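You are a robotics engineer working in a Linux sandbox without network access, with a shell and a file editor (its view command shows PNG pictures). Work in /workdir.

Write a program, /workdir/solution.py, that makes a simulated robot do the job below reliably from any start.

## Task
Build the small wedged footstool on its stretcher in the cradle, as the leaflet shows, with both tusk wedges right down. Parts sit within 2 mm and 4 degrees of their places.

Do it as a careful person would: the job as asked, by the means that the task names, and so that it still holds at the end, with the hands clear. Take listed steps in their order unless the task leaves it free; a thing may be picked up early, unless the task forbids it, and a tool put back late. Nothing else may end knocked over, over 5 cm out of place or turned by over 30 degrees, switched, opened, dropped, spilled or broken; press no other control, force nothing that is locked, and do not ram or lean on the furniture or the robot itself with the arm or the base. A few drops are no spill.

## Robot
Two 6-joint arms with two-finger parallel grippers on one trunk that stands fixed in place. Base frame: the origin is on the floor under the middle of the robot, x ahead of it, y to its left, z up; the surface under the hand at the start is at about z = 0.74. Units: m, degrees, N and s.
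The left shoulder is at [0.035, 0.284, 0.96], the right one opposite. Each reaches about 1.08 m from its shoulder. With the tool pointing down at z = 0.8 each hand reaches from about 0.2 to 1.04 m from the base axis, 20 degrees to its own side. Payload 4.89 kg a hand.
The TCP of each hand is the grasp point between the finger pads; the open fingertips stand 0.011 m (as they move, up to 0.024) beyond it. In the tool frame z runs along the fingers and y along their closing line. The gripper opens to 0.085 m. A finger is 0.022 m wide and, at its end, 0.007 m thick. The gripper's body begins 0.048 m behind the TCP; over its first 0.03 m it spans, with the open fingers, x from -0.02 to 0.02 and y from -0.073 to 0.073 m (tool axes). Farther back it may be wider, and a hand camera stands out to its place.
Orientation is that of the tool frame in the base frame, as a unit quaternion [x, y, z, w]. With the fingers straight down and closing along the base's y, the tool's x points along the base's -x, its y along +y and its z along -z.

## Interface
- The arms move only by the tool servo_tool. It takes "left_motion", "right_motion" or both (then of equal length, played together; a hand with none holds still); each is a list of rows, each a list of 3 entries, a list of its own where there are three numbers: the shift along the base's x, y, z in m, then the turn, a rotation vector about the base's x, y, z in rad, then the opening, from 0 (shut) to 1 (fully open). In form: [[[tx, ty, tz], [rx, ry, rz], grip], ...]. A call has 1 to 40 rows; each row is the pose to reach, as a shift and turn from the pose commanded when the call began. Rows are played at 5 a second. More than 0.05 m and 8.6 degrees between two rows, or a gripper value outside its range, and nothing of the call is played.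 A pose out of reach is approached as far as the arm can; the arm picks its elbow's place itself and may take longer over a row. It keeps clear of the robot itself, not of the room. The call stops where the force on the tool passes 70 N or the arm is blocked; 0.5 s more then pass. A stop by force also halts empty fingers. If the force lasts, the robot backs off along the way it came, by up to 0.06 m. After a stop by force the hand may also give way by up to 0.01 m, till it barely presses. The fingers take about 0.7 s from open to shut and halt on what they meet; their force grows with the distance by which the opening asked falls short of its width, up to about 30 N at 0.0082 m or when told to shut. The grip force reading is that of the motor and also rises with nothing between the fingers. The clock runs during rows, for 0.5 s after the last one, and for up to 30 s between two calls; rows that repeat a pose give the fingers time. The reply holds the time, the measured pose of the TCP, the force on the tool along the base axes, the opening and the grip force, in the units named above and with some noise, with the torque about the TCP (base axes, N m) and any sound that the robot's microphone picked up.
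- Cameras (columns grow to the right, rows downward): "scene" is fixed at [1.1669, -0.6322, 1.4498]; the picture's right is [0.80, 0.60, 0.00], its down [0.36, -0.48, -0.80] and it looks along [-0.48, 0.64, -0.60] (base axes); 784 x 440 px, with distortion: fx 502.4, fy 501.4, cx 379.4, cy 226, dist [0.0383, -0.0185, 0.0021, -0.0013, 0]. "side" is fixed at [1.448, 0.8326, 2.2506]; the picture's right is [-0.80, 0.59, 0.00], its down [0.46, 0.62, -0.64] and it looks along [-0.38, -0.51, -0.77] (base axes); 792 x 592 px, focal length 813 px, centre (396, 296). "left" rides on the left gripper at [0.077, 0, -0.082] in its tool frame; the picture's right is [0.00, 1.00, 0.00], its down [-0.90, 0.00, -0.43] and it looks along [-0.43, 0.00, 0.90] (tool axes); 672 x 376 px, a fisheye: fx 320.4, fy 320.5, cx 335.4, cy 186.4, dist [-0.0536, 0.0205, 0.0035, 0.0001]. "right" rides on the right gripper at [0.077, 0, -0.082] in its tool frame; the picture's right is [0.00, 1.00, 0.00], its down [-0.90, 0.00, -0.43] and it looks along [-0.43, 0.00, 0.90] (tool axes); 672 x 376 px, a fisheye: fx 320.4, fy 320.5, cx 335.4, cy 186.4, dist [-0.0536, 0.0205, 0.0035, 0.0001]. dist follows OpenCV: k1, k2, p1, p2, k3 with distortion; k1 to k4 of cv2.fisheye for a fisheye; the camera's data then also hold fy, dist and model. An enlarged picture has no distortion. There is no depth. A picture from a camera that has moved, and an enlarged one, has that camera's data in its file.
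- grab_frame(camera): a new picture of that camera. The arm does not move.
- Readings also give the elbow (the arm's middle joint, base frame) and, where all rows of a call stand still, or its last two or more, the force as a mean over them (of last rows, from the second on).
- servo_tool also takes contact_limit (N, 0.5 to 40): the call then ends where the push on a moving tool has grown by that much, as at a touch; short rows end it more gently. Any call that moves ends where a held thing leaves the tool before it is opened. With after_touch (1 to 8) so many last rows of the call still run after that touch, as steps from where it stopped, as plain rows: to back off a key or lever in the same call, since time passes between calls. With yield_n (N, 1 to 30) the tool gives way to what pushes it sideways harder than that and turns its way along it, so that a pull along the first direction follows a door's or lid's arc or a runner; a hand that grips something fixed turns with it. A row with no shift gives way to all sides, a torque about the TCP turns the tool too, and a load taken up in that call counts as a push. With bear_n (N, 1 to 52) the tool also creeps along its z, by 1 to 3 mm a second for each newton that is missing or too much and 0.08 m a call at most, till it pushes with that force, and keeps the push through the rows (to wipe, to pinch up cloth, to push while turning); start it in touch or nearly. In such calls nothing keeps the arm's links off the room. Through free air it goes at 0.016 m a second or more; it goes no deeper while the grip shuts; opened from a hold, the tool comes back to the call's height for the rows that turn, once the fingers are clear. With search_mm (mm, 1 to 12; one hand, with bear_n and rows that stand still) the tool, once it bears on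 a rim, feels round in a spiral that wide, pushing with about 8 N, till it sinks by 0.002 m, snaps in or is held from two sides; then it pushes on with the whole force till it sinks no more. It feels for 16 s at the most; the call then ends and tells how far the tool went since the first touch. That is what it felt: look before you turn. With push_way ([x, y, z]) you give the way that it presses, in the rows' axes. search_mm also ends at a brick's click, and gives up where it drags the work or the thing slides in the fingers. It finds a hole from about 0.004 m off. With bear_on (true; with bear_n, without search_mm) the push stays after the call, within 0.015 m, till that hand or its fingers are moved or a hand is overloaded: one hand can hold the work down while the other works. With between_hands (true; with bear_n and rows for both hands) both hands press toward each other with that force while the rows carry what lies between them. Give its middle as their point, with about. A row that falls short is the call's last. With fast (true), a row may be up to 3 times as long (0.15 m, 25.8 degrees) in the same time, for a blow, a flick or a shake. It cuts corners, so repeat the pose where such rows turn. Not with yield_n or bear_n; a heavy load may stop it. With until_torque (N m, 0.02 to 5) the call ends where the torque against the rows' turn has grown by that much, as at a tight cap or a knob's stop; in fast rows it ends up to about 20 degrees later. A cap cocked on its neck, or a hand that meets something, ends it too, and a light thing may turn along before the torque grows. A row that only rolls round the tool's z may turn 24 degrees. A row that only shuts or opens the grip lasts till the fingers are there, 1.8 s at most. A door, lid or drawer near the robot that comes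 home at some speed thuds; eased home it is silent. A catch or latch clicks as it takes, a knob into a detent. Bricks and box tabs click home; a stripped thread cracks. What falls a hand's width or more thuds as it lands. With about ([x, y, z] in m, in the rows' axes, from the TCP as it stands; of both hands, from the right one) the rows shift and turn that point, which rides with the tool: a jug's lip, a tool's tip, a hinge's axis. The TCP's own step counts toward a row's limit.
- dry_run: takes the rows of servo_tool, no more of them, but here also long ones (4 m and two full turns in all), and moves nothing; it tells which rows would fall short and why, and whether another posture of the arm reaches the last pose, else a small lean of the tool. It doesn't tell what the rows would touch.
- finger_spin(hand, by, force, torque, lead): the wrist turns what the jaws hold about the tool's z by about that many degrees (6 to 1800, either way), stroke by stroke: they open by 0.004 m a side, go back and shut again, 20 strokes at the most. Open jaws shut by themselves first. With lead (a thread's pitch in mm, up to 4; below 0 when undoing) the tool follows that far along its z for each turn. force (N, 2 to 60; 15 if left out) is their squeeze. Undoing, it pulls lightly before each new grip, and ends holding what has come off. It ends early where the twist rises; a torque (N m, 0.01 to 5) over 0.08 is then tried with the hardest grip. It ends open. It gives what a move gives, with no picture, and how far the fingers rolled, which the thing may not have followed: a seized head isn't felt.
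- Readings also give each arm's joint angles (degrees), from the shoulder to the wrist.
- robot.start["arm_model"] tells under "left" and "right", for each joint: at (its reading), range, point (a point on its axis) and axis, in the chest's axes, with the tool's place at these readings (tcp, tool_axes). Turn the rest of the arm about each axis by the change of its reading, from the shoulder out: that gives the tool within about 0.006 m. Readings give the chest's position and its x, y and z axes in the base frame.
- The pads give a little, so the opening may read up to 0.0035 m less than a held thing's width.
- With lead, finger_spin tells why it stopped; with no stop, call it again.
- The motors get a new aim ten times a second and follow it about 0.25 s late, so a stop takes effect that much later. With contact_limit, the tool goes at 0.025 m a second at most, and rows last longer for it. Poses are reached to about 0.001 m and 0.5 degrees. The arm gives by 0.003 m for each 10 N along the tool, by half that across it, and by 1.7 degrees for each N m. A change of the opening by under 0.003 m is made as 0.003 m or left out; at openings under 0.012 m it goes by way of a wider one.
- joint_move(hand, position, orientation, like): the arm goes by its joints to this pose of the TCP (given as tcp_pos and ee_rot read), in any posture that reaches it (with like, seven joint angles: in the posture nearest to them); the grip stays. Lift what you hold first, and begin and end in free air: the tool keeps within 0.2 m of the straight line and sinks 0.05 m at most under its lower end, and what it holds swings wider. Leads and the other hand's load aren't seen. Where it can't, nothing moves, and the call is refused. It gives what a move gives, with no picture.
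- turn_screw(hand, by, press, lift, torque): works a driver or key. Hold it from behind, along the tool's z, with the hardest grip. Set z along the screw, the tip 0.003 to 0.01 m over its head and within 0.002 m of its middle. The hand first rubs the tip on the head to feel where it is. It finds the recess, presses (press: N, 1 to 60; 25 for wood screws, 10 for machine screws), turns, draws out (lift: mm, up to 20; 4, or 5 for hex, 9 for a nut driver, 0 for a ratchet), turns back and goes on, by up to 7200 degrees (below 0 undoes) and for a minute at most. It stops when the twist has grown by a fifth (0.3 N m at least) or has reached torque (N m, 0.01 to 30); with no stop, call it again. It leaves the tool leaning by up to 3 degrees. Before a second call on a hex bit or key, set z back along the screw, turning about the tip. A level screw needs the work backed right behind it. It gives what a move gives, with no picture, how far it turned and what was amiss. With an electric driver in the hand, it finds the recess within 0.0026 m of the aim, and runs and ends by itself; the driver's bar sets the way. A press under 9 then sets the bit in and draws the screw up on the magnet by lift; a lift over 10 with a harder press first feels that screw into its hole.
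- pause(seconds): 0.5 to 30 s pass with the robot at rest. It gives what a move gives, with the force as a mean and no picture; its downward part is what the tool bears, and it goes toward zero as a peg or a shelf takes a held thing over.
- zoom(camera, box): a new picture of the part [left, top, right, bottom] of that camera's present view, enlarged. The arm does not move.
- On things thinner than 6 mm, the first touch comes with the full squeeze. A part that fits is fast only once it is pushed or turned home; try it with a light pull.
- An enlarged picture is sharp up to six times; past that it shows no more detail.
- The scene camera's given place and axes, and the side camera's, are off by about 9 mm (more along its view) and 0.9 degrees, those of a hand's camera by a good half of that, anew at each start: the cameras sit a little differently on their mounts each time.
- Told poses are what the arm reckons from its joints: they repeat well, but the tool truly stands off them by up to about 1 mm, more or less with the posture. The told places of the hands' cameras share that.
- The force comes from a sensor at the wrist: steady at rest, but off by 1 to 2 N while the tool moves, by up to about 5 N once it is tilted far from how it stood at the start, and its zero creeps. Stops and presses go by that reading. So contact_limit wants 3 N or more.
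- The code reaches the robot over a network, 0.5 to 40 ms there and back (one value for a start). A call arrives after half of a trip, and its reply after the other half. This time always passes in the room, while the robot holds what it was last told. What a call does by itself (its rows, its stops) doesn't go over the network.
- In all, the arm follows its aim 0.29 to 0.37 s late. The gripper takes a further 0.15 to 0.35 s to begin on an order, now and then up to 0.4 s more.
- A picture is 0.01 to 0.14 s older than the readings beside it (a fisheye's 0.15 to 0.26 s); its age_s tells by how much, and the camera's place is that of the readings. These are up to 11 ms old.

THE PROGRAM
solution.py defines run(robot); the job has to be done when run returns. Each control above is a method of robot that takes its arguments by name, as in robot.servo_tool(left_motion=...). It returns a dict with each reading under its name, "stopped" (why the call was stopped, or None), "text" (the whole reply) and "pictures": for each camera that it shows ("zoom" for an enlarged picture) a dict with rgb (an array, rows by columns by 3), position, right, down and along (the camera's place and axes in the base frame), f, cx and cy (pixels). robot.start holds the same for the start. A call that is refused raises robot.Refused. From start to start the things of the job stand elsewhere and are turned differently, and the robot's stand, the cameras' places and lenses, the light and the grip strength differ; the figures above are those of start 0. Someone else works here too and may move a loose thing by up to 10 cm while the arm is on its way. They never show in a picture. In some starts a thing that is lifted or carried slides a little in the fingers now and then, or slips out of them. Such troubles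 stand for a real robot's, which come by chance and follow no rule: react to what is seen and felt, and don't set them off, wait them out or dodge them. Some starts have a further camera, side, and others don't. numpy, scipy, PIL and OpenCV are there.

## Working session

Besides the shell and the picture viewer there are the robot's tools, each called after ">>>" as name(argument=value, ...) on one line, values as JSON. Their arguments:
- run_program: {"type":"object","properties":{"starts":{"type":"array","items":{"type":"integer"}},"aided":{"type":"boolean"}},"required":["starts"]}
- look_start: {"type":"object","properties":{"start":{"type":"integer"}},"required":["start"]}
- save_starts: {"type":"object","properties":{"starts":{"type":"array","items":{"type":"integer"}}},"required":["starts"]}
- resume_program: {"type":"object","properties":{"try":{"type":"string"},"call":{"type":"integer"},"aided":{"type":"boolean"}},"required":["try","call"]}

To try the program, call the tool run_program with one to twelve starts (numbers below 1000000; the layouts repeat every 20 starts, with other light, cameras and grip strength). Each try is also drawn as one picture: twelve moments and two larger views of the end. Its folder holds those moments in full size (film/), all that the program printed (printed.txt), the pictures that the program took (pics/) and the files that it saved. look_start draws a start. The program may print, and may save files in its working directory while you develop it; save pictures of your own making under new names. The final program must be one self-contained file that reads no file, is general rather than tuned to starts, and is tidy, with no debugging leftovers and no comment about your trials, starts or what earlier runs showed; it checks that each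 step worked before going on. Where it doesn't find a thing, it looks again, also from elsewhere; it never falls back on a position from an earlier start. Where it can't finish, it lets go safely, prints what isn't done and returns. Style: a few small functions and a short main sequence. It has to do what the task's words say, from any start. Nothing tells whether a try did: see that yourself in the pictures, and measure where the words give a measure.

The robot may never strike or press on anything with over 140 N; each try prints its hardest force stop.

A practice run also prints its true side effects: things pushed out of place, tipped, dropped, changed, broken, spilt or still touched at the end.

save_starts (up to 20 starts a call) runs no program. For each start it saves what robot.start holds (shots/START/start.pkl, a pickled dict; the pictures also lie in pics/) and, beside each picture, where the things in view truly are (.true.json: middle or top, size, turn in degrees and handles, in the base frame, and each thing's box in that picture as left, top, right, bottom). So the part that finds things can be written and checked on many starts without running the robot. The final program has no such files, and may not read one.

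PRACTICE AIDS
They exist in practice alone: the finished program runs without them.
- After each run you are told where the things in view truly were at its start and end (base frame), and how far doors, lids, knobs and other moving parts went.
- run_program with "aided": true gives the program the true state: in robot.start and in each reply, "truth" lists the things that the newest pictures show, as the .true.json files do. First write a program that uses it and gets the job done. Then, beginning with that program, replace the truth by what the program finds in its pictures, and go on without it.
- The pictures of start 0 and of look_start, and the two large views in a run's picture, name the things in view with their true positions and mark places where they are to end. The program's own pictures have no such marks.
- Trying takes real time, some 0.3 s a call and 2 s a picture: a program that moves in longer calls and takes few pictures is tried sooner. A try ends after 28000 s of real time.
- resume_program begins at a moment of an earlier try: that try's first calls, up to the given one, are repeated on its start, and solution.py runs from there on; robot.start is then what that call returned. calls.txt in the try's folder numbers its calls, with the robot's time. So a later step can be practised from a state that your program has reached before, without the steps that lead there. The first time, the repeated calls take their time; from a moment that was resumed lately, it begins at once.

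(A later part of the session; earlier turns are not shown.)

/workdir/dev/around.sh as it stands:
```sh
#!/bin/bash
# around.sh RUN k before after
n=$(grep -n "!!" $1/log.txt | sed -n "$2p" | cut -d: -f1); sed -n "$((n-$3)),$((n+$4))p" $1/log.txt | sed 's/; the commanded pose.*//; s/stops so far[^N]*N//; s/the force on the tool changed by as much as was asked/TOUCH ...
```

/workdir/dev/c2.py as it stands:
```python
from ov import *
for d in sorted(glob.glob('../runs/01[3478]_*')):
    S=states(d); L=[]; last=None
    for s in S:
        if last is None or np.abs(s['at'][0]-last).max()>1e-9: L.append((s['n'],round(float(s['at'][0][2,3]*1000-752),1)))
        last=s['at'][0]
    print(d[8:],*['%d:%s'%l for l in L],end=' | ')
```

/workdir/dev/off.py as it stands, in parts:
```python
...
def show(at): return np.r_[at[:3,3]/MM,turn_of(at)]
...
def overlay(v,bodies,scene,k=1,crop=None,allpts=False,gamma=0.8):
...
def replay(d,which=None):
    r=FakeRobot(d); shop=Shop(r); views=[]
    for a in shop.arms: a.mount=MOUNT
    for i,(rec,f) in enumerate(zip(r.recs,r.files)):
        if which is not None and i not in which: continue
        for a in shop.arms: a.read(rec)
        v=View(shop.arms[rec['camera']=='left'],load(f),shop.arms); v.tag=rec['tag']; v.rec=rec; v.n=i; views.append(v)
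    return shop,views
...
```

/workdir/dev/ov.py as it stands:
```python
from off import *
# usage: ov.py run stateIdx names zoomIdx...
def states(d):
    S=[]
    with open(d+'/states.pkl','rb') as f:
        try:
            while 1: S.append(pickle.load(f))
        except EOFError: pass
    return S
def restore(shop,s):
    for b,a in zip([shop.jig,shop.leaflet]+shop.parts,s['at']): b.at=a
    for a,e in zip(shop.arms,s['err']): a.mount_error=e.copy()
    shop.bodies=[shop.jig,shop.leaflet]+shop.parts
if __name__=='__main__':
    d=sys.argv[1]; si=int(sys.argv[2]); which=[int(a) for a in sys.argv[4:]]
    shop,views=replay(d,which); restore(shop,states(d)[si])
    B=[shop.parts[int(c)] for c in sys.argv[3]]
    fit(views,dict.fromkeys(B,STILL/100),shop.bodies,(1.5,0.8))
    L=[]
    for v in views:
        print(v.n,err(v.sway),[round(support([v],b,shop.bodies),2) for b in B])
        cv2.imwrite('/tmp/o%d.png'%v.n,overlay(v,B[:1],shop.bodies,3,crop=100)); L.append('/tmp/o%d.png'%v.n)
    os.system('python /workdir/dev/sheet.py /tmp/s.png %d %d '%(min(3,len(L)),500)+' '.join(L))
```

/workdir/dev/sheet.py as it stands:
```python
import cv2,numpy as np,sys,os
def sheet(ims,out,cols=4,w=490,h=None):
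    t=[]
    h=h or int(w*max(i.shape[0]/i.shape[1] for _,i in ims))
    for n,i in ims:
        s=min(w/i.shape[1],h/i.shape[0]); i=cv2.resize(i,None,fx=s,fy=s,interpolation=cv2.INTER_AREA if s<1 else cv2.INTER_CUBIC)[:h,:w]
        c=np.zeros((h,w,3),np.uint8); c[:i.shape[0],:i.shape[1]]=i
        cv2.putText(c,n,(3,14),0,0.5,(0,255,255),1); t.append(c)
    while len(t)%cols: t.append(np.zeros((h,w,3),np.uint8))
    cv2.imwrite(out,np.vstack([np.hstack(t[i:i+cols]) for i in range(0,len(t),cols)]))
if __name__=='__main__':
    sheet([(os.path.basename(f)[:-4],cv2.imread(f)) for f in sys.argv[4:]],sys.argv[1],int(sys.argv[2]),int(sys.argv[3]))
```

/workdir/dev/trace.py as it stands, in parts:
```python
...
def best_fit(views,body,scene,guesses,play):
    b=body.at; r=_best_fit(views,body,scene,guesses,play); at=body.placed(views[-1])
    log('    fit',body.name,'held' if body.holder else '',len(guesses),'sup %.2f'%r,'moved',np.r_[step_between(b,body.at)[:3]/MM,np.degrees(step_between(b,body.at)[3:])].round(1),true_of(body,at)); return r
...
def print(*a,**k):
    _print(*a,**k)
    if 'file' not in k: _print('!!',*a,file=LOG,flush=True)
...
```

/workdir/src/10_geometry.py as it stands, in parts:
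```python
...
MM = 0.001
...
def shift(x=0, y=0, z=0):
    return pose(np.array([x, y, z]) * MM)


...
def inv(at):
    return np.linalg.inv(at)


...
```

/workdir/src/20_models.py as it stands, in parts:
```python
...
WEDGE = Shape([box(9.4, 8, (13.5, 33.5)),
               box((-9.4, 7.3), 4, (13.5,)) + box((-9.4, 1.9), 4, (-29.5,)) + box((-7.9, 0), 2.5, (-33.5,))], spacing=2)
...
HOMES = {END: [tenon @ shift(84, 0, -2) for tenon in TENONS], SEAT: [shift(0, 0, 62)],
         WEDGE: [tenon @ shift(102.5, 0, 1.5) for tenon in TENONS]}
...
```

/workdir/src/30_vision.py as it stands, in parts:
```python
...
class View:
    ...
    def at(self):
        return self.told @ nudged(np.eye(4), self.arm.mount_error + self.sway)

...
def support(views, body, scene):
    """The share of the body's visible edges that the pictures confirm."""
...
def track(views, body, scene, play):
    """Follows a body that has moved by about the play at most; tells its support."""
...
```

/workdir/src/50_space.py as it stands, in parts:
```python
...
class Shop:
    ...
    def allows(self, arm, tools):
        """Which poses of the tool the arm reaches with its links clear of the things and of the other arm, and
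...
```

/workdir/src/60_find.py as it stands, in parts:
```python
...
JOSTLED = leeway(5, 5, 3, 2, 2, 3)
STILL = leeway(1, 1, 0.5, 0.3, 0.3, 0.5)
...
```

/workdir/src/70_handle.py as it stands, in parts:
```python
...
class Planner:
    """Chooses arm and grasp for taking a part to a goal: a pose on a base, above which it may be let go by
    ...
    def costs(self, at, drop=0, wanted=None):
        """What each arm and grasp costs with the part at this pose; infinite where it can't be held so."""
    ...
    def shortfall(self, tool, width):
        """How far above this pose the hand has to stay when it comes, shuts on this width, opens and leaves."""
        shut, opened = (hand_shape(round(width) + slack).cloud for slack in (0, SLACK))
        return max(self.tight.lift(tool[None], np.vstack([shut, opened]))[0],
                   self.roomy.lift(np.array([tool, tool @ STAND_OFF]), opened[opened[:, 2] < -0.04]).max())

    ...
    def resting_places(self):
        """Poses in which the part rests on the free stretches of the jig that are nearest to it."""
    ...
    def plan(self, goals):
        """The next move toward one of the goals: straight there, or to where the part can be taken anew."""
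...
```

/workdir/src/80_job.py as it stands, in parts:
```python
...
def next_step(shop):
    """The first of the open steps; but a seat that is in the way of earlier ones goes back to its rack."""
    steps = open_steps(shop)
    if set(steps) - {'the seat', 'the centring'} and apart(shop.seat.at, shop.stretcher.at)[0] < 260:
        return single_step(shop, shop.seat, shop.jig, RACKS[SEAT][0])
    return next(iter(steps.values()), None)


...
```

>>> run_program(starts=[0,1,2,3,4,5,6,7,8,9,11,13], aided=true)

```text
start 0: the program ran to its end; ended at 1111 s after 438 calls; force stops 0; side effects: none; picture: runs/020_start0/film.png
truly, at the start (base frame, m): stool end middle [0.68, -0.295, 0.826], turned 90.0 degrees; stool end middle [0.655, 0.26, 0.826], turned -180.0 degrees; tusk wedge middle [0.84, -0.32, 0.788], turned 90.0 degrees; tusk wedge middle [0.84, -0.26, 0.788], turned 90.0 degrees; stool seat middle [0.805, 0.265, 0.772], turned 90.0 degrees; footstool leaflet middle [0.475, -0.025, 0.873], turned 90.0 degrees; stool stretcher middle [0.74, -0.03, 0.828], turned 90.0 degrees
truly, at the end (base frame, m): stool end middle [0.741, -0.114, 0.826], turned 90.0 degrees; stool end middle [0.74, 0.055, 0.826], turned -90.0 degrees; tusk wedge middle [0.741, -0.133, 0.83], turned -90.0 degrees; tusk wedge middle [0.739, 0.074, 0.829], turned 91.0 degrees; stool seat middle [0.74, -0.03, 0.89], turned 90.0 degrees
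DROP wedge 0 0.73 [ -74. -181.   52.]
Mishap: the held thing left the tool
The footstool is built.
time 1111.1 pictures 132 cpu 120

start 1: the program ran to its end; ended at 799 s after 308 calls; force stops 0; side effects: none; picture: runs/020_start1/film.png
truly, at the start (base frame, m): stool end middle [0.73, -0.195, 0.826], turned 90.0 degrees; stool end middle [0.705, 0.36, 0.826], turned -180.0 degrees; tusk wedge middle [0.89, -0.22, 0.788], turned 90.0 degrees; tusk wedge middle [0.89, -0.16, 0.788], turned 90.0 degrees; stool seat middle [0.855, 0.365, 0.772], turned 90.0 degrees; footstool leaflet middle [0.522, 0.07, 0.873], turned 90.0 degrees; stool stretcher middle [0.79, 0.07, 0.828], turned 90.0 degrees
truly, at the end (base frame, m): stool end middle [0.79, -0.014, 0.826], turned 90.0 degrees; stool end middle [0.79, 0.154, 0.826], turned 90.0 degrees; tusk wedge middle [0.79, 0.173, 0.829], turned 90.0 degrees; tusk wedge middle [0.79, -0.033, 0.829], turned -91.0 degrees; stool seat middle [0.79, 0.07, 0.89], turned 90.0 degrees; footstool leaflet middle [0.522, 0.07, 0.873], turned 90.0 degrees
DROP seat 0 0.70 [ -1.  86. 173.]
The footstool is built.
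time 799.0 pictures 88 cpu 76

start 2: the program ran to its end; ended at 1455 s after 555 calls; force stops 0; side effects: none; picture: runs/020_start2/film.png
truly, at the start (base frame, m): stool end middle [0.68, -0.295, 0.826], turned 90.0 degrees; stool end middle [0.655, 0.26, 0.826], turned -180.0 degrees; tusk wedge middle [0.84, -0.32, 0.788], turned 90.0 degrees; tusk wedge middle [0.84, -0.26, 0.788], turned 90.0 degrees; stool seat middle [0.805, 0.265, 0.772], turned 90.0 degrees; footstool leaflet middle [0.473, -0.008, 0.873], turned 90.0 degrees; stool stretcher middle [0.74, -0.03, 0.828], turned 90.0 degrees
truly, at the end (base frame, m): stool end middle [0.74, -0.114, 0.826], turned 90.0 degrees; stool end middle [0.74, 0.056, 0.826], turned -90.0 degrees; tusk wedge middle [0.74, 0.074, 0.83], turned 90.0 degrees; tusk wedge middle [0.74, -0.132, 0.829], turned -90.0 degrees; stool seat middle [0.74, -0.029, 0.89], turned 90.0 degrees
DROP wedge 1 0.85 [-125.  118.   50.]
Mishap: stopped in row 10 (right hand): the held thing left the tool; the commanded pose is now the measured one
Mishap: the seat is not in the hand as it should be
The footstool is built.
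time 1454.7 pictures 166 cpu 197

start 3: the program ran to its end; ended at 922 s after 365 calls; force stops 0; side effects: none; picture: runs/020_start3/film.png
truly, at the start (base frame, m): stool end middle [0.73, -0.295, 0.826], turned 90.0 degrees; stool end middle [0.705, 0.26, 0.826], turned -180.0 degrees; tusk wedge middle [0.89, -0.32, 0.788], turned 90.0 degrees; tusk wedge middle [0.89, -0.26, 0.788], turned 90.0 degrees; stool seat middle [0.855, 0.265, 0.772], turned 90.0 degrees; footstool leaflet middle [0.527, -0.034, 0.873], turned 90.0 degrees
truly, at the end (base frame, m): stool end middle [0.79, -0.115, 0.826], turned 90.0 degrees; stool end middle [0.789, 0.054, 0.826], turned 90.0 degrees; tusk wedge middle [0.79, 0.073, 0.829], turned 90.0 degrees; tusk wedge middle [0.79, -0.134, 0.829], turned -90.0 degrees; stool seat middle [0.79, -0.03, 0.89], turned 90.0 degrees
DROP wedge 2 0.78 [ -84. -191.   50.]
The footstool is built.
time 922.1 pictures 103 cpu 85

start 4: the program ran to its end; ended at 1156 s after 449 calls; force stops 0; side effects: none; picture: runs/020_start4/film.png
truly, at the start (base frame, m): stool end middle [0.78, -0.245, 0.826], turned 90.0 degrees; stool end middle [0.755, 0.31, 0.826], turned -180.0 degrees; tusk wedge middle [0.94, -0.27, 0.788], turned 90.0 degrees; tusk wedge middle [0.94, -0.21, 0.788], turned 90.0 degrees; stool seat middle [0.905, 0.315, 0.772], turned 90.0 degrees; footstool leaflet middle [0.572, 0.02, 0.873], turned 90.0 degrees
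truly, at the end (base frame, m): stool end middle [0.84, -0.065, 0.826], turned 90.0 degrees; stool end middle [0.839, 0.105, 0.826], turned 90.0 degrees; tusk wedge middle [0.841, -0.083, 0.829], turned -90.0 degrees; tusk wedge middle [0.84, 0.123, 0.83], turned 90.0 degrees; stool seat middle [0.839, 0.02, 0.89], turned 90.0 degrees
DROP wedge 1 0.55 [ -25. -138.  134.]
Mishap: the held thing left the tool
The footstool is built.
time 1156.0 pictures 129 cpu 114

start 5: the program ran to its end; ended at 1124 s after 432 calls; force stops 0; side effects: none; picture: runs/020_start5/film.png
truly, at the start (base frame, m): stool end middle [0.73, -0.345, 0.826], turned 90.0 degrees; stool end middle [0.705, 0.21, 0.826], turned -180.0 degrees; tusk wedge middle [0.89, -0.37, 0.788], turned 90.0 degrees; tusk wedge middle [0.89, -0.31, 0.788], turned 90.0 degrees; stool seat middle [0.855, 0.215, 0.772], turned 90.0 degrees; footstool leaflet middle [0.522, -0.08, 0.873], turned 90.0 degrees; stool stretcher middle [0.79, -0.08, 0.828], turned 90.0 degrees
truly, at the end (base frame, m): stool end middle [0.79, -0.165, 0.826], turned 90.0 degrees; stool end middle [0.707, 0.045, 0.761], turned -51.0 degrees; tusk wedge middle [0.89, -0.37, 0.788], turned 90.0 degrees; tusk wedge middle [0.89, -0.31, 0.788], turned 90.0 degrees; stool seat middle [0.855, 0.215, 0.772], turned 90.0 degrees; footstool leaflet middle [0.522, -0.08, 0.873], turned 90.0 degrees
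DROP end 1 0.62 [-53. 200. 118.]
Mishap: the end is not in the hand as it should be
Mishap: the end cannot be reached where it lies
Mishap: the end cannot be reached where it lies
Mishap: the end cannot be reached where it lies
Mishap: the end cannot be reached where it lies
Mishap: the end cannot be reached where it lies
Mishap: the end cannot be reached where it lies
Mishap: the end cannot be reached where it lies
Mishap: the end cannot be reached where it lies
Mishap: the end cannot be reached where it lies
Not done: the ends, the wedges, the seat
time 1123.9 pictures 141 cpu 224

start 6: the program ran to its end; ended at 1868 s after 721 calls; force stops 0; side effects: none; picture: runs/020_start6/film.png
truly, at the start (base frame, m): stool end middle [0.68, -0.295, 0.826], turned 90.0 degrees; stool end middle [0.655, 0.26, 0.826], turned -180.0 degrees; tusk wedge middle [0.84, -0.32, 0.788], turned 90.0 degrees; tusk wedge middle [0.84, -0.26, 0.788], turned 90.0 degrees; stool seat middle [0.805, 0.265, 0.772], turned 90.0 degrees; footstool leaflet middle [0.472, -0.03, 0.873], turned 90.0 degrees; stool stretcher middle [0.74, -0.03, 0.828], turned 90.0 degrees; footstool jig board middle [0.76, -0.03, 0.783], turned 90.0 degrees
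truly, at the end (base frame, m): stool end middle [0.74, -0.114, 0.826], turned 90.0 degrees; stool end middle [0.74, 0.055, 0.826], turned 90.0 degrees; tusk wedge middle [0.74, 0.074, 0.829], turned 89.0 degrees; tusk wedge middle [0.74, -0.133, 0.829], turned -90.0 degrees; stool seat middle [0.74, -0.03, 0.89], turned 90.0 degrees
Mishap: the end is not in the hand as it should be
Mishap: stopped in row 4 (right hand): the held thing left the tool; the commanded pose is now the measured one
Mishap: stopped in row 22 (right hand): the held thing left the tool; the commanded pose is now the measured one
DROP wedge 3 0.51 [  30. -293.   40.]
Mishap: the held thing left the tool
Mishap: stopped in row 12 (right hand): the held thing left the tool; the commanded pose is now the measured one
The footstool is built.
time 1868.2 pictures 221 cpu 253

start 7: the program ran to its end; ended at 799 s after 315 calls; force stops 0; side effects: none; picture: runs/020_start7/film.png
truly, at the start (base frame, m): stool end middle [0.73, -0.345, 0.826], turned 90.0 degrees; stool end middle [0.705, 0.21, 0.826], turned -180.0 degrees; tusk wedge middle [0.89, -0.37, 0.788], turned 90.0 degrees; tusk wedge middle [0.89, -0.31, 0.788], turned 90.0 degrees; stool seat middle [0.855, 0.215, 0.772], turned 90.0 degrees; footstool leaflet middle [0.522, -0.08, 0.873], turned 90.0 degrees; stool stretcher middle [0.79, -0.08, 0.828], turned 90.0 degrees
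truly, at the end (base frame, m): stool end middle [0.79, -0.165, 0.826], turned 90.0 degrees; stool end middle [0.79, 0.004, 0.826], turned 90.0 degrees; tusk wedge middle [0.79, 0.023, 0.829], turned 90.0 degrees; tusk wedge middle [0.789, -0.184, 0.829], turned -90.0 degrees; stool seat middle [0.789, -0.081, 0.89], turned 90.0 degrees; footstool leaflet middle [0.522, -0.08, 0.873], turned 90.0 degrees
DROP end 1 0.36 [-75. 240. 104.]
The footstool is built.
time 799.1 pictures 89 cpu 75

start 8: the program ran to its end; ended at 1204 s after 469 calls; force stops 0; side effects: none; picture: runs/020_start8/film.png
truly, at the start (base frame, m): stool end middle [0.68, -0.295, 0.826], turned 90.0 degrees; stool end middle [0.655, 0.26, 0.826], turned -180.0 degrees; tusk wedge middle [0.84, -0.32, 0.788], turned 90.0 degrees; tusk wedge middle [0.84, -0.26, 0.788], turned 90.0 degrees; stool seat middle [0.805, 0.265, 0.772], turned 90.0 degrees; footstool leaflet middle [0.472, -0.03, 0.873], turned 90.0 degrees; stool stretcher middle [0.74, -0.03, 0.828], turned 90.0 degrees
truly, at the end (base frame, m): stool end middle [0.74, -0.113, 0.826], turned 90.0 degrees; stool end middle [0.74, 0.055, 0.826], turned -90.0 degrees; tusk wedge middle [0.74, -0.132, 0.829], turned -90.0 degrees; tusk wedge middle [0.74, 0.074, 0.829], turned 91.0 degrees; stool seat middle [0.74, -0.029, 0.89], turned 90.0 degrees
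DROP wedge 1 0.73 [-126.   79.   74.]
Mishap: the held thing left the tool
The footstool is built.
time 1204.3 pictures 141 cpu 125

start 9: the program ran to its end; ended at 984 s after 387 calls; force stops 0; side effects: none; picture: runs/020_start9/film.png
truly, at the start (base frame, m): stool end middle [0.73, -0.345, 0.826], turned 90.0 degrees; stool end middle [0.705, 0.21, 0.826], turned -180.0 degrees; tusk wedge middle [0.89, -0.37, 0.788], turned 90.0 degrees; tusk wedge middle [0.89, -0.31, 0.788], turned 90.0 degrees; stool seat middle [0.855, 0.215, 0.772], turned 90.0 degrees; footstool leaflet middle [0.522, -0.08, 0.873], turned 90.0 degrees; stool stretcher middle [0.79, -0.08, 0.828], turned 90.0 degrees
truly, at the end (base frame, m): stool end middle [0.79, -0.165, 0.826], turned 90.0 degrees; stool end middle [0.791, 0.004, 0.826], turned 90.0 degrees; tusk wedge middle [0.791, 0.022, 0.829], turned 90.0 degrees; tusk wedge middle [0.79, -0.184, 0.829], turned -91.0 degrees; stool seat middle [0.79, -0.081, 0.89], turned 90.0 degrees; footstool leaflet middle [0.522, -0.08, 0.873], turned 90.0 degrees
DROP seat 0 0.43 [ 16. 165. 173.]
Mishap: the held thing left the tool
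The footstool is built.
time 984.1 pictures 111 cpu 115

start 11: the program ran to its end; ended at 925 s after 355 calls; force stops 0; side effects: none; picture: runs/020_start11/film.png
truly, at the start (base frame, m): stool end middle [0.68, -0.295, 0.826], turned 90.0 degrees; stool end middle [0.655, 0.26, 0.826], turned -180.0 degrees; tusk wedge middle [0.84, -0.32, 0.788], turned 90.0 degrees; tusk wedge middle [0.84, -0.26, 0.788], turned 90.0 degrees; stool seat middle [0.805, 0.265, 0.772], turned 90.0 degrees; footstool leaflet middle [0.472, -0.03, 0.873], turned 90.0 degrees; stool stretcher middle [0.74, -0.03, 0.828], turned 90.0 degrees; footstool jig board middle [0.76, -0.03, 0.783], turned 90.0 degrees
truly, at the end (base frame, m): stool end middle [0.74, -0.114, 0.826], turned 90.0 degrees; stool end middle [0.74, 0.056, 0.826], turned -90.0 degrees; tusk wedge middle [0.74, -0.132, 0.83], turned -90.0 degrees; tusk wedge middle [0.739, 0.074, 0.829], turned 89.0 degrees; stool seat middle [0.739, -0.029, 0.89], turned 90.0 degrees
DROP end 1 0.54 [-59. 212. 119.]
Mishap: the wedge is not where it should be
The footstool is built.
time 924.8 pictures 104 cpu 103

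start 13: the program ran to its end; ended at 777 s after 312 calls; force stops 0; side effects: none; picture: runs/020_start13/film.png
truly, at the start (base frame, m): stool end middle [0.68, -0.295, 0.826], turned 90.0 degrees; stool end middle [0.655, 0.26, 0.826], turned -180.0 degrees; tusk wedge middle [0.84, -0.32, 0.788], turned 90.0 degrees; tusk wedge middle [0.84, -0.26, 0.788], turned 90.0 degrees; stool seat middle [0.805, 0.265, 0.772], turned 90.0 degrees; footstool leaflet middle [0.472, -0.03, 0.873], turned 90.0 degrees; stool stretcher middle [0.74, -0.03, 0.828], turned 90.0 degrees
truly, at the end (base frame, m): stool end middle [0.74, -0.114, 0.826], turned 90.0 degrees; stool end middle [0.74, 0.055, 0.826], turned -90.0 degrees; tusk wedge middle [0.74, -0.133, 0.829], turned -90.0 degrees; tusk wedge middle [0.74, 0.074, 0.829], turned 90.0 degrees; stool seat middle [0.74, -0.03, 0.89], turned 90.0 degrees
DROP end 0 0.95 [ -20. -147.   90.]
The footstool is built.
time 777.0 pictures 91 cpu 77
```

```bash
cd /workdir; sed -i 's/01\[3478\]_\*/020_*/' dev/c2.py; (cd dev; python c2.py); echo; dev/around.sh runs/020_start11 1 14 0; echo ...; dev/around.sh runs/020_start6 1 6 8; echo ...; dev/around.sh runs/020_start2 3 6 8; ls runs/020_start5/film; grep -c "leant" runs/020_*/log.txt | grep -v ":0"; grep -c "^> shove\|^> centre" runs/020_*/log.txt | grep -v ":0"
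```

```text
020_start0 12:-0.5 63:-0.5 | 020_start1 12:-0.3 | 020_start11 12:0.0 90:-0.1 | 020_start13 12:-1.2 | 020_start2 12:-0.6 65:-0.4 156:-0.9 | 020_start3 12:-0.6 | 020_start4 12:-0.6 64:-0.1 | 020_start5 12:-0.2 45:-0.8 57:-0.3 69:-0.9 81:-0.3 93:-0.5 105:-0.5 117:-0.6 129:-0.6 141:-0.7 | 020_start6 12:-0.6 31:-0.8 82:-0.2 102:-0.4 129:-0.1 160:-0.1 | 020_start7 12:-0.7 | 020_start8 12:-1.0 64:-1.7 | 020_start9 12:-0.2 101:-0.1 | 
239.9 ZOOM 27 left inspect f 971.7
 fit end 3 sup 0.66 moved [ 0.5 -0.1 -0.3 -0. -0. -0. ] err [ 0.6 -0.4 0.2] true [0.655, 0.26, 0.826] yaw -180.0 tilt 0
> take left end grasp([ 0. -0. 45. 127. 127. 0.] w18 c0)
 245.6 left 22 [654.1 214.4 958.3] F [-0.2, -1.4, -0.1] gap 0.0852 0.0
 248.2 left 10 [656. 259.7 931. ] F [-0.1, -0.6, 0.2] gap 0.0852 0.0
248.2 ZOOM 28 left take f 486.1
 fit end 1 sup 0.78 moved [-0.3 -0.1 0. 0. -0. -0. ] err [ 0.3 -0.5 0.2] true [0.655, 0.26, 0.826] yaw -180.0 tilt 0
 250.4 left 3 [656. 259.6 931. ] F [-0.2, -0.7, 0.3] gap 0.0281 0.1
 254.1 left 15 5 [655.5 259.9 869.6] F [-0.5, -0.8, 0.2] gap 0.0281 0.0
 255.3 left 3 [655.4 259.8 870.8] F [-0.5, -0.8, 0.4] gap 0.0281 0.0
 257.2 left 3 [655.4 259.9 870.7] F [-0.5, -0.2, 0.3] gap 0.018 26.9
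> set_down left end goal(jig [-20. 146. 74. 0. 0. 90.])
 262.6 left 22 7 [678.9 219.3 900.8] F [-0.5, -1.1, -1.5] gap 0.018 26.7
 267.5 left 20 7 [700.6 181.4 915.8] F [-0.4, -0.9, -2.0] gap 0.018 27.0
!! DROP end 1 0.54 [-59. 212. 119.]
...
 118.1 right 3 [ 680.6 -294.9 871. ] F [-0.8, -1.0, 0.3] gap 0.0181 39.0
> set_down right end goal(jig [ -20. -147. 74. 0. 0. 90.])
> carry right end
 120.8 right 22 4 [ 687.2 -284.1 901.2] F [1.2, -3.5, 0.7] gap 0.0181 39.1 stopped in row 7 (right hand): TOUCH
120.8 ZOOM 15 right carry f 347.9
 fit end held 3 sup 0.38 moved [ 1.6 0.3 26.1 -0.4 -7.1 0.4] err [7.1 4.5 2.9] true [0.679, -0.289, 0.827] yaw 90.0 tilt 5
!! Mishap: the end is not in the hand as it should be
> stand_clear
 122.1 right 22 4 [ 686.8 -283.9 900.7] F [0.6, -1.5, 0.9] gap 0.0181 38.8 stopped in row 2 (right hand): TOUCH
> release right end
 123.5 right 3 [ 686.7 -283.6 900.8] F [-0.2, -0.2, 0.1] gap 0.0284 0.0
 125.4 right 6 [ 686.2 -283.8 940.9] F [-0.6, -0.7, -0.9] gap 0.0284 0.0
 128.9 right 14 [ 530.8 -419.4 1100.1] F [0.3, -0.5, -0.5] gap 0.0284 0.1
 131.4 right 3 [ 530.8 -419.4 1100.1] F [0.2, -0.2, -0.3] gap 0.0853 0.0
> survey
...
 1158.1 left 13 4 [736.6 143.1 930.7] F [0.7, 1.3, -4.5] gap 0.0428 29.1
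1158.1 ZOOM 133 left carry f 257.7
 fit seat held 3 sup 0.66 moved [ 0.2 0. -0.3 -0.1 0.1 0.1] err [ 0.1 -0.6 0.5] true [0.777, 0.144, 0.924] yaw 90.0 tilt 0
 1160.7 left 20 4 [731.6 116.7 931.1] F [0.7, 0.7, -2.5] gap 0.0455 27.9 stopped in row 6 (left hand): TOUCH
1160.7 ZOOM 134 left carry f 258.2
 fit seat held 3 sup 0.26 moved [ 0.4 1.2 21.9 -0. -0.2 0. ] err [-0.1 0.4 -3. ] true [0.771, 0.116, 0.906] yaw 90.0 tilt 18
!! Mishap: the seat is not in the hand as it should be
> stand_clear
 1162.1 left 22 4 [731.2 117.3 929.2] F [0.4, 1.2, -4.5] gap 0.0455 28.4 stopped in row 3 (left hand): TOUCH
> release left seat
 1163.7 left 3 [731.3 117.2 929.5] F [0.4, 1.0, -1.7] gap 0.0557 0.1
 1165.5 left 6 [731.5 117.2 969.7] F [0.6, 1.0, -1.9] gap 0.0557 0.1
 1170.5 left 22 [ 529.7 419.7 1099.9] F [1.1, 0.6, -1.7] gap 0.0557 0.2
 1171.5 left 2 [ 529.8 419.5 1099.8] F [0.7, 0.7, -1.5] gap 0.0557 0.1
 1173.3 left 3 [ 529.8 419.5 1099.8] F [1.0, 0.5, -1.7] gap 0.0851 0.0
00_0s.png
01_40s.png
02_80s.png
03_123s.png
04_181s.png
05_253s.png
06_356s.png
07_509s.png
08_715s.png
09_842s.png
10_1004s.png
11_1124s.png
runs/020_start5/log.txt:9
runs/020_start6/log.txt:2
```

```bash
cd /workdir && dev/around.sh runs/020_start11 2 18 0; echo ...; for r in 5 6; do grep -B2 -A1 -m2 "leant" runs/020_start$r/log.txt | sed 's/  */ /g' | cut -c1-170; done; grep "leant" runs/020_start5/log.txt | sed 's/  */ /g; s/F.*the/the/' | cut -c1-100;  grep -A60 "seat is not in" runs/020_start2/log.txt | grep "fit seat\|take" | cut -c1-170; python dev/sheet.py /tmp/s.png 2 700 runs/020_start5/film/11_1124s.png $(ls runs/020_start5/pics/*zoom.png | sort -V | tail -1)
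```

```text
 642.8 right 21 6 [ 739. -141.3 884.6] F [0.5, -0.4, 1.0] gap 0.0161 26.6
< set_down True 2.9s
> release right wedge
 644.5 right 3 [ 739. -141.3 884.6] F [0.6, -0.2, 1.1] gap 0.0259 0.1
 646.5 right 7 [ 739. -148.3 923.9] F [0.2, -0.1, -0.3] gap 0.0259 0.0
> inspect right [stretcher end end]
 649.2 right 9 [ 680.4 -199.5 1042.3] F [0.6, 0.0, 0.5] gap 0.0259 0.2
 651.3 right 3 [ 680.4 -199.5 1042.3] F [0.5, -0.2, 0.3] gap 0.0847 0.1
651.3 ZOOM 72 right inspect f 707.5
 656.5 right 22 [ 567.7 -62.8 1041.7] F [0.3, -0.3, 0.9] gap 0.0847 0.1
 657.9 right 4 [ 562.1 -56.4 1041.7] F [0.7, 0.0, 1.3] gap 0.0847 0.1
657.9 ZOOM 73 right inspect f 702.9
 662.9 right 21 [ 761.8 7.9 1041.8] F [0.4, 0.0, 1.2] gap 0.0847 0.1
662.9 ZOOM 74 right inspect f 586.0
 fit stretcher 3 sup 0.64 moved [ 0.1 -0.1 -0.6 0. -0. 0.2] err [-0.8 -0.6 0.3] true [0.74, -0.029, 0.828] yaw 90.0 tilt 0
 fit end 3 sup 0.66 moved [ 0.1 -0.2 -0.7 -0. 0. 0.1] err [-0.6 -1.3 0.3] true [0.74, -0.114, 0.826] yaw 90.0 tilt 0
 fit end 3 sup 0.65 moved [-0.1 -0.6 -0.9 -0. -0. -0. ] err [-0.5 -0.7 0.4] true [0.74, 0.055, 0.826] yaw -90.0 tilt 0
 fit wedge 3 sup 0.41 moved [ 0.2 -0.6 1.5 0. 0. -0.3] err [-0.7 -0.5 -2.1] true [0.74, -0.133, 0.835] yaw -90.0 tilt 1
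!! Mishap: the wedge is not where it should be
...
    fit seat  3 sup 0.12 moved [-7.6  8.1  5.3  0.5  0.1  0. ] err [-8.9 10.7 79. ] true [0.773, 0.115, 0.849] yaw 91.0 tilt 50
    fit seat  12 sup 0.82 moved [   0.6   -3.2  -74.2    0.3  -76.4 -161.9] err [-0.7 -0.5 -0.5] true [0.773, 0.115, 0.849] yaw 91.0 tilt 50
```

View /tmp/s.png

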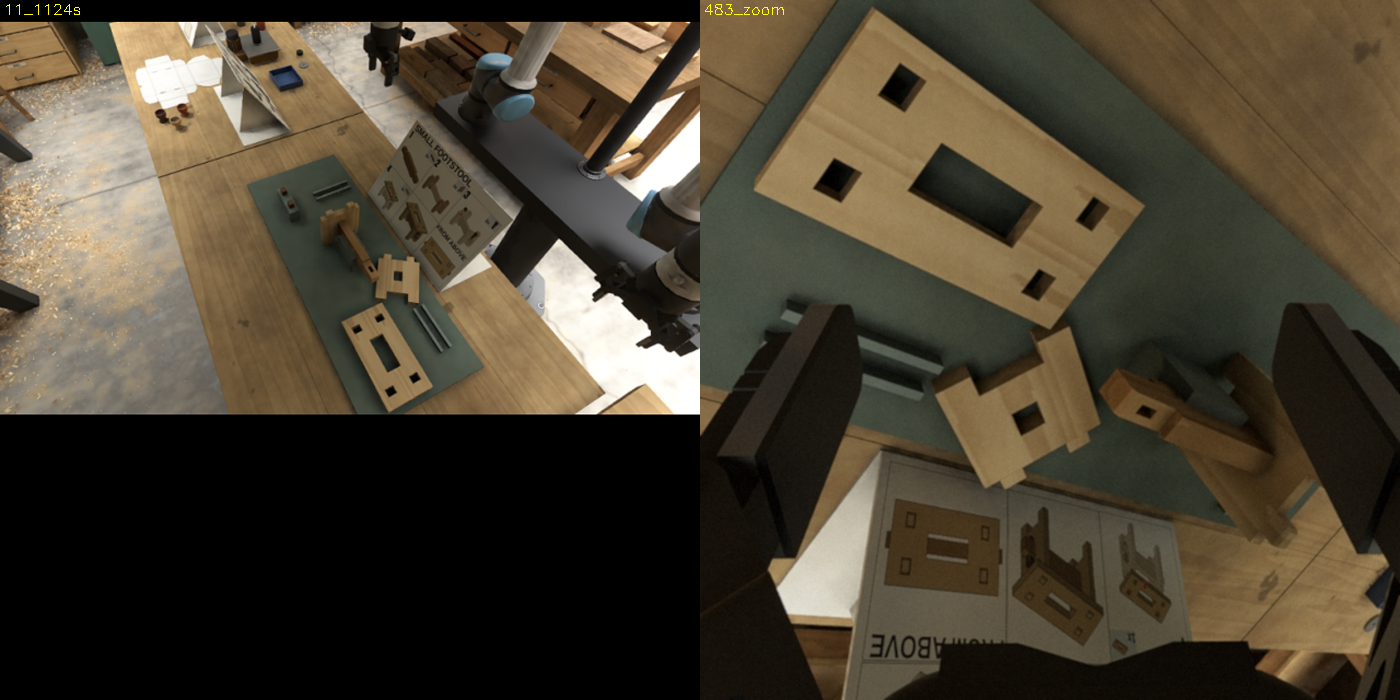

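```bash
cd /workdir/dev && cat > p8.py <<'EOF'
from ov import *
d='../runs/020_start5'
shop,views=replay(d,[0]); S=states(d); restore(shop,S[-1])
for a in shop.arms: a.tool=a.rest
e=min(shop.ends,key=lambda w:w.at[2,3]); P=Planner(shop,e); c=P.costs(e.at); print(show(inv(shop.jig.at)@e.at))
for (a,g),x in zip(P.holds,c):
    T=e.at@g.at
    if T[2,2]<-0.45 and shop.allows(a,T[None])[0]: print(a.name,g.width,g.cost,round(x,1),T[:3,2],round(P.shortfall(T,g.width)/MM,1),end=' | ')
print(len(list(P.resting_places())))
EOF
python p8.py | cut -c1-2500; cat > v1.py <<'EOF'
from ov import *
d='../runs/020_start11'
shop,V=replay(d,[72,73,74]); S=[s for s in states(d) if s['n']>74]; restore(shop,S[0])
w=min(shop.wedges,key=lambda w:w.at[1,3]); print(show(w.at)); print(best_fit(V,w,shop.bodies,[w.at],STILL),show(w.at),[support([v],w,shop.bodies) for v in V])
for k in range(4):
    w.at=shop.stretcher.at@HOMES[WEDGE][0]@shift(1,0,1); print(track(V,w,shop.bodies,JOSTLED),show(w.at))
sheet([(str(v.n),overlay(v,[w],shop.bodies,4,crop=100)) for v in V],'/tmp/s.png',3,400)
EOF
python v1.py
```

```text
[-102.63  124.54    9.13   43.36  -82.22   43.36]
right 47.5 15.0 inf [ 0. -0. -1.] 67.6 | right 47.5 27.0 inf [ 0. -0. -1.] 67.6 | right 47.5 60.0 54.9 [ 0. -0. -1.] 0.0 | right 47.5 72.0 63.6 [ 0. -0. -1.] 0.0 | right 47.5 18.75 inf [ 0.15  0.21 -0.97] 63.7 | right 47.5 30.75 inf [ 0.15  0.21 -0.97] 63.5 | right 47.5 18.75 inf [-0.15 -0.21 -0.97] 77.5 | right 47.5 30.75 inf [-0.15 -0.21 -0.97] 77.5 | right 47.5 60.0 54.9 [ 0. -0. -1.] 0.0 | right 47.5 72.0 63.6 [ 0. -0. -1.] 0.0 | right 47.5 56.25 inf [-0.15 -0.21 -0.97] 0.6 | right 47.5 68.25 inf [-0.15 -0.21 -0.97] 0.6 | right 30 50.0 inf [ 0. -0. -1.] 85.9 | right 30 62.0 inf [ 0. -0. -1.] 85.9 | right 30 95.0 inf [ 0. -0. -1.] 10.3 |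 right 30 107.0 inf [ 0. -0. -1.] 10.3 | right 30 58.0 inf [ 0. -0. -1.] 81.9 | right 30 70.0 inf [ 0. -0. -1.] 81.9 | right 30 103.0 inf [ 0. -0. -1.] 6.3 | right 30 115.0 inf [ 0. -0. -1.] 6.3 | right 30 115.0 inf [ 0. -0. -1.] 6.3 | left 47.5 15.0 inf [ 0. -0. -1.] 67.6 | left 47.5 27.0 inf [ 0. -0. -1.] 67.6 | left 47.5 60.0 52.3 [ 0. -0. -1.] 0.0 | left 47.5 72.0 58.3 [ 0. -0. -1.] 0.0 | left 47.5 18.75 inf [ 0.15  0.21 -0.97] 63.7 | left 47.5 30.75 inf [ 0.15  0.21 -0.97] 63.5 | left 47.5 18.75 inf [-0.15 -0.21 -0.97] 77.5 | left 47.5 30.75 inf [-0.15 -0.21 -0.97] 77.5 | left 47.5 60.0 52.3 [ 0. -0. -1.] 0.0 | left 47.5 72.0 58.3 [ 0. -0. -1.] 0.0 | left 47.5 56.25 inf [-0.15 -0.21 -0.97] 0.6 | left 47.5 68.25 inf [-0.15 -0.21 -0.97] 0.6 | left 30 50.0 inf [ 0. -0. -1.] 85.9 | left 30 62.0 inf [ 0. -0. -1.] 85.9 | left 30 95.0 inf [ 0. -0. -1.] 10.3 | left 30 107.0 inf [ 0. -0. -1.] 10.3 | left 30 58.0 inf [ 0. -0. -1.] 81.9 | left 30 70.0 inf [ 0. -0. -1.] 81.9 | left 30 65.5 inf [-0.28 -0.41 -0.87] 77.6 | left 30 77.5 inf [-0.28 -0.41 -0.87] 77.6 | left 30 95.5 inf [-0.28 -0.41 -0.87] 10.5 | left 30 107.5 inf [-0.28 -0.41 -0.87] 10.5 | left 30 103.0 inf [ 0. -0. -1.] 6.3 | left 30 115.0 inf [ 0. -0. -1.] 6.3 | left 30 115.0 inf [ 0. -0. -1.] 6.3 | 34
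[ 739.21 -132.77  834.99    0.     -0.    -90.53]
0.5767694065315241 [ 738.98 -133.5   834.65    0.     -0.    -90.4 ] [np.float64(0.513740223058724), np.float64(0.6329035597440776), np.float64(0.3811519114789604)]
0.44953546979791265 [ 741.98 -127.31  824.52   -0.     -0.    -89.8 ]
0.44622637452780833 [ 741.91 -127.23  824.59   -0.     -0.    -89.75]
0.5035960620242675 [ 742.19 -127.31  823.66   -0.     -0.    -89.98]
0.4553554398645338 [ 741.97 -127.31  824.45   -0.     -0.    -89.81]
```

View /tmp/s.png

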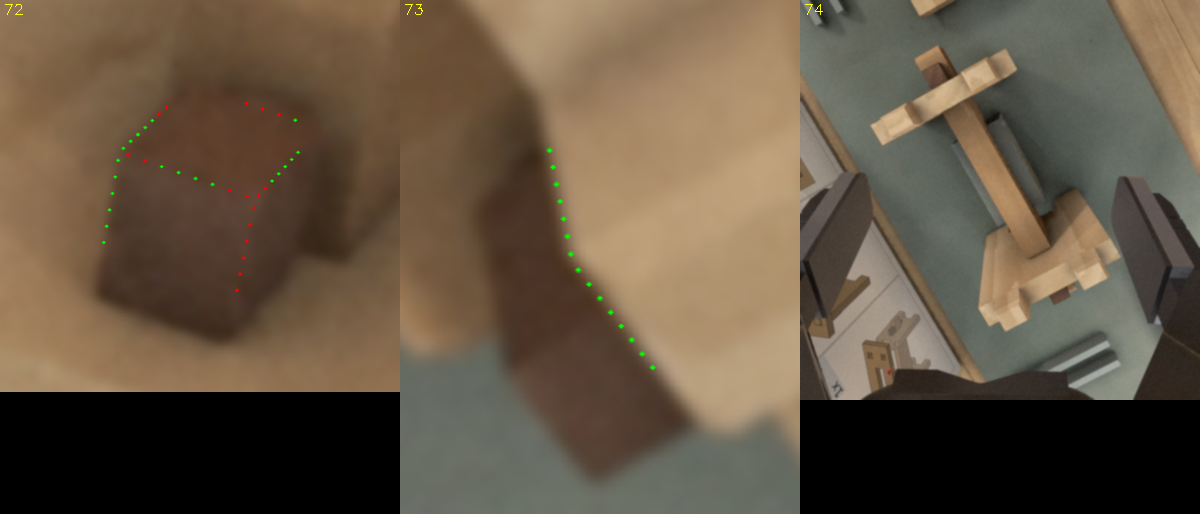

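```bash
cd /workdir/dev && cat > p8.py <<'EOF'
from ov import *
d='../runs/020_start5'
shop,views=replay(d,[0]); S=states(d)
for s in S[-4:]:
    restore(shop,s)
    for a in shop.arms: a.tool=a.rest
    st=next_step(shop); e=st.args[1][0]; P=Planner(shop,e); c=P.costs(e.at); print(len(st.args[1]),show(inv(shop.jig.at)@e.at),c.min())
    t=time.time(); p=P.plan(st.args[2]); print(p and (p.cost,show(p.goal.offset)),time.time()-t)
for o in P.resting_places():
    at=shop.jig.at@o; print(show(o).round(),at[2,:3].round(),P.costs(at,0,np.isfinite(c)).min())
EOF
python p8.py
```

```text
1 [-102.64  124.55    9.12   43.4   -82.21   43.4 ] 52.28007614474846
None 0.7849297523498535
1 [-102.64  124.55    9.1    43.39  -82.21   43.39] 52.28290882162729
None 0.7359228134155273
1 [-102.61  124.54    9.22   43.39  -82.21   43.39] 52.28048582194303
None 0.7337565422058105
1 [-102.63  124.54    9.13   43.36  -82.22   43.36] 52.2853494293856
None 0.7209045886993408
[-90.  70.  74.   0.   0.   0.] [ 0. -0.  1.] inf
[40. 70. 74.  0.  0.  0.] [ 0. -0.  1.] inf
[110.  70.  74.   0.   0.   0.] [ 0. -0.  1.] inf
[110.   0.  74.   0.   0.  45.] [-0. -0.  1.] inf
[110. -70.  74.   0.   0.  45.] [-0. -0.  1.] inf
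[ 110. -140.   74.    0.    0.   45.] [-0. -0.  1.] inf
[110.   0.  74.   0.   0.  90.] [-0. -0.  1.] inf
[110. 140.  74.   0.   0.  90.] [-0. -0.  1.] inf
[ -90. -210.   74.    0.    0.   90.] [-0. -0.  1.] inf
[ -90. -350.   74.    0.    0.   90.] [-0. -0.  1.] inf
[-90. 140.  74.   0.   0. 135.] [-0.  0.  1.] inf
[110.  70.  74.   0.   0. 135.] [-0.  0.  1.] inf
[ -20. -350.   74.    0.    0.  135.] [-0.  0.  1.] inf
[-90.  70.  74.   0.   0. 180.] [-0.  0.  1.] inf
[ 40.  70.  74.   0.   0. 180.] [-0.  0.  1.] inf
[110.  70.  74.   0.   0. 180.] [-0.  0.  1.] inf
[ 110.    0.   74.   -0.   -0. -135.] [0. 0. 1.] inf
[ 110.  -70.   74.   -0.   -0. -135.] [0. 0. 1.] inf
[ 110. -140.   74.   -0.   -0. -135.] [0. 0. 1.] inf
[110.   0.  74.  -0.  -0. -90.] [0. 0. 1.] inf
[110. 140.  74.  -0.  -0. -90.] [0. 0. 1.] inf
[ -90. -210.   74.   -0.   -0.  -90.] [0. 0. 1.] inf
[ -90. -350.   74.   -0.   -0.  -90.] [0. 0. 1.] inf
[-90. 140.  74.   0.   0. -45.] [ 0. -0.  1.] inf
[110.  70.  74.   0.   0. -45.] [ 0. -0.  1.] inf
[ -20. -350.   74.    0.    0.  -45.] [ 0. -0.  1.] inf
[110.  70.   9.   0.  90.   0.] [-1. -0.  0.] inf
[110.  70.   9. -69.  69.  69.] [-1. -0. -0.] inf
[ 110.   70.    9. -127.    0.  127.] [-1.  0. -0.] inf
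[110.   0.   9.  69.  69. -69.] [-1.  0.  0.] inf
[110.  70.   9.   0. -90.   0.] [ 1. -0. -0.] inf
[110.   0.   9.  69. -69.  69.] [ 1. -0.  0.] inf
[110.  70.   9. 127.  -0. 127.] [1. 0. 0.] inf
[110.  70.   9. -69. -69. -69.] [ 1.  0. -0.] inf
```

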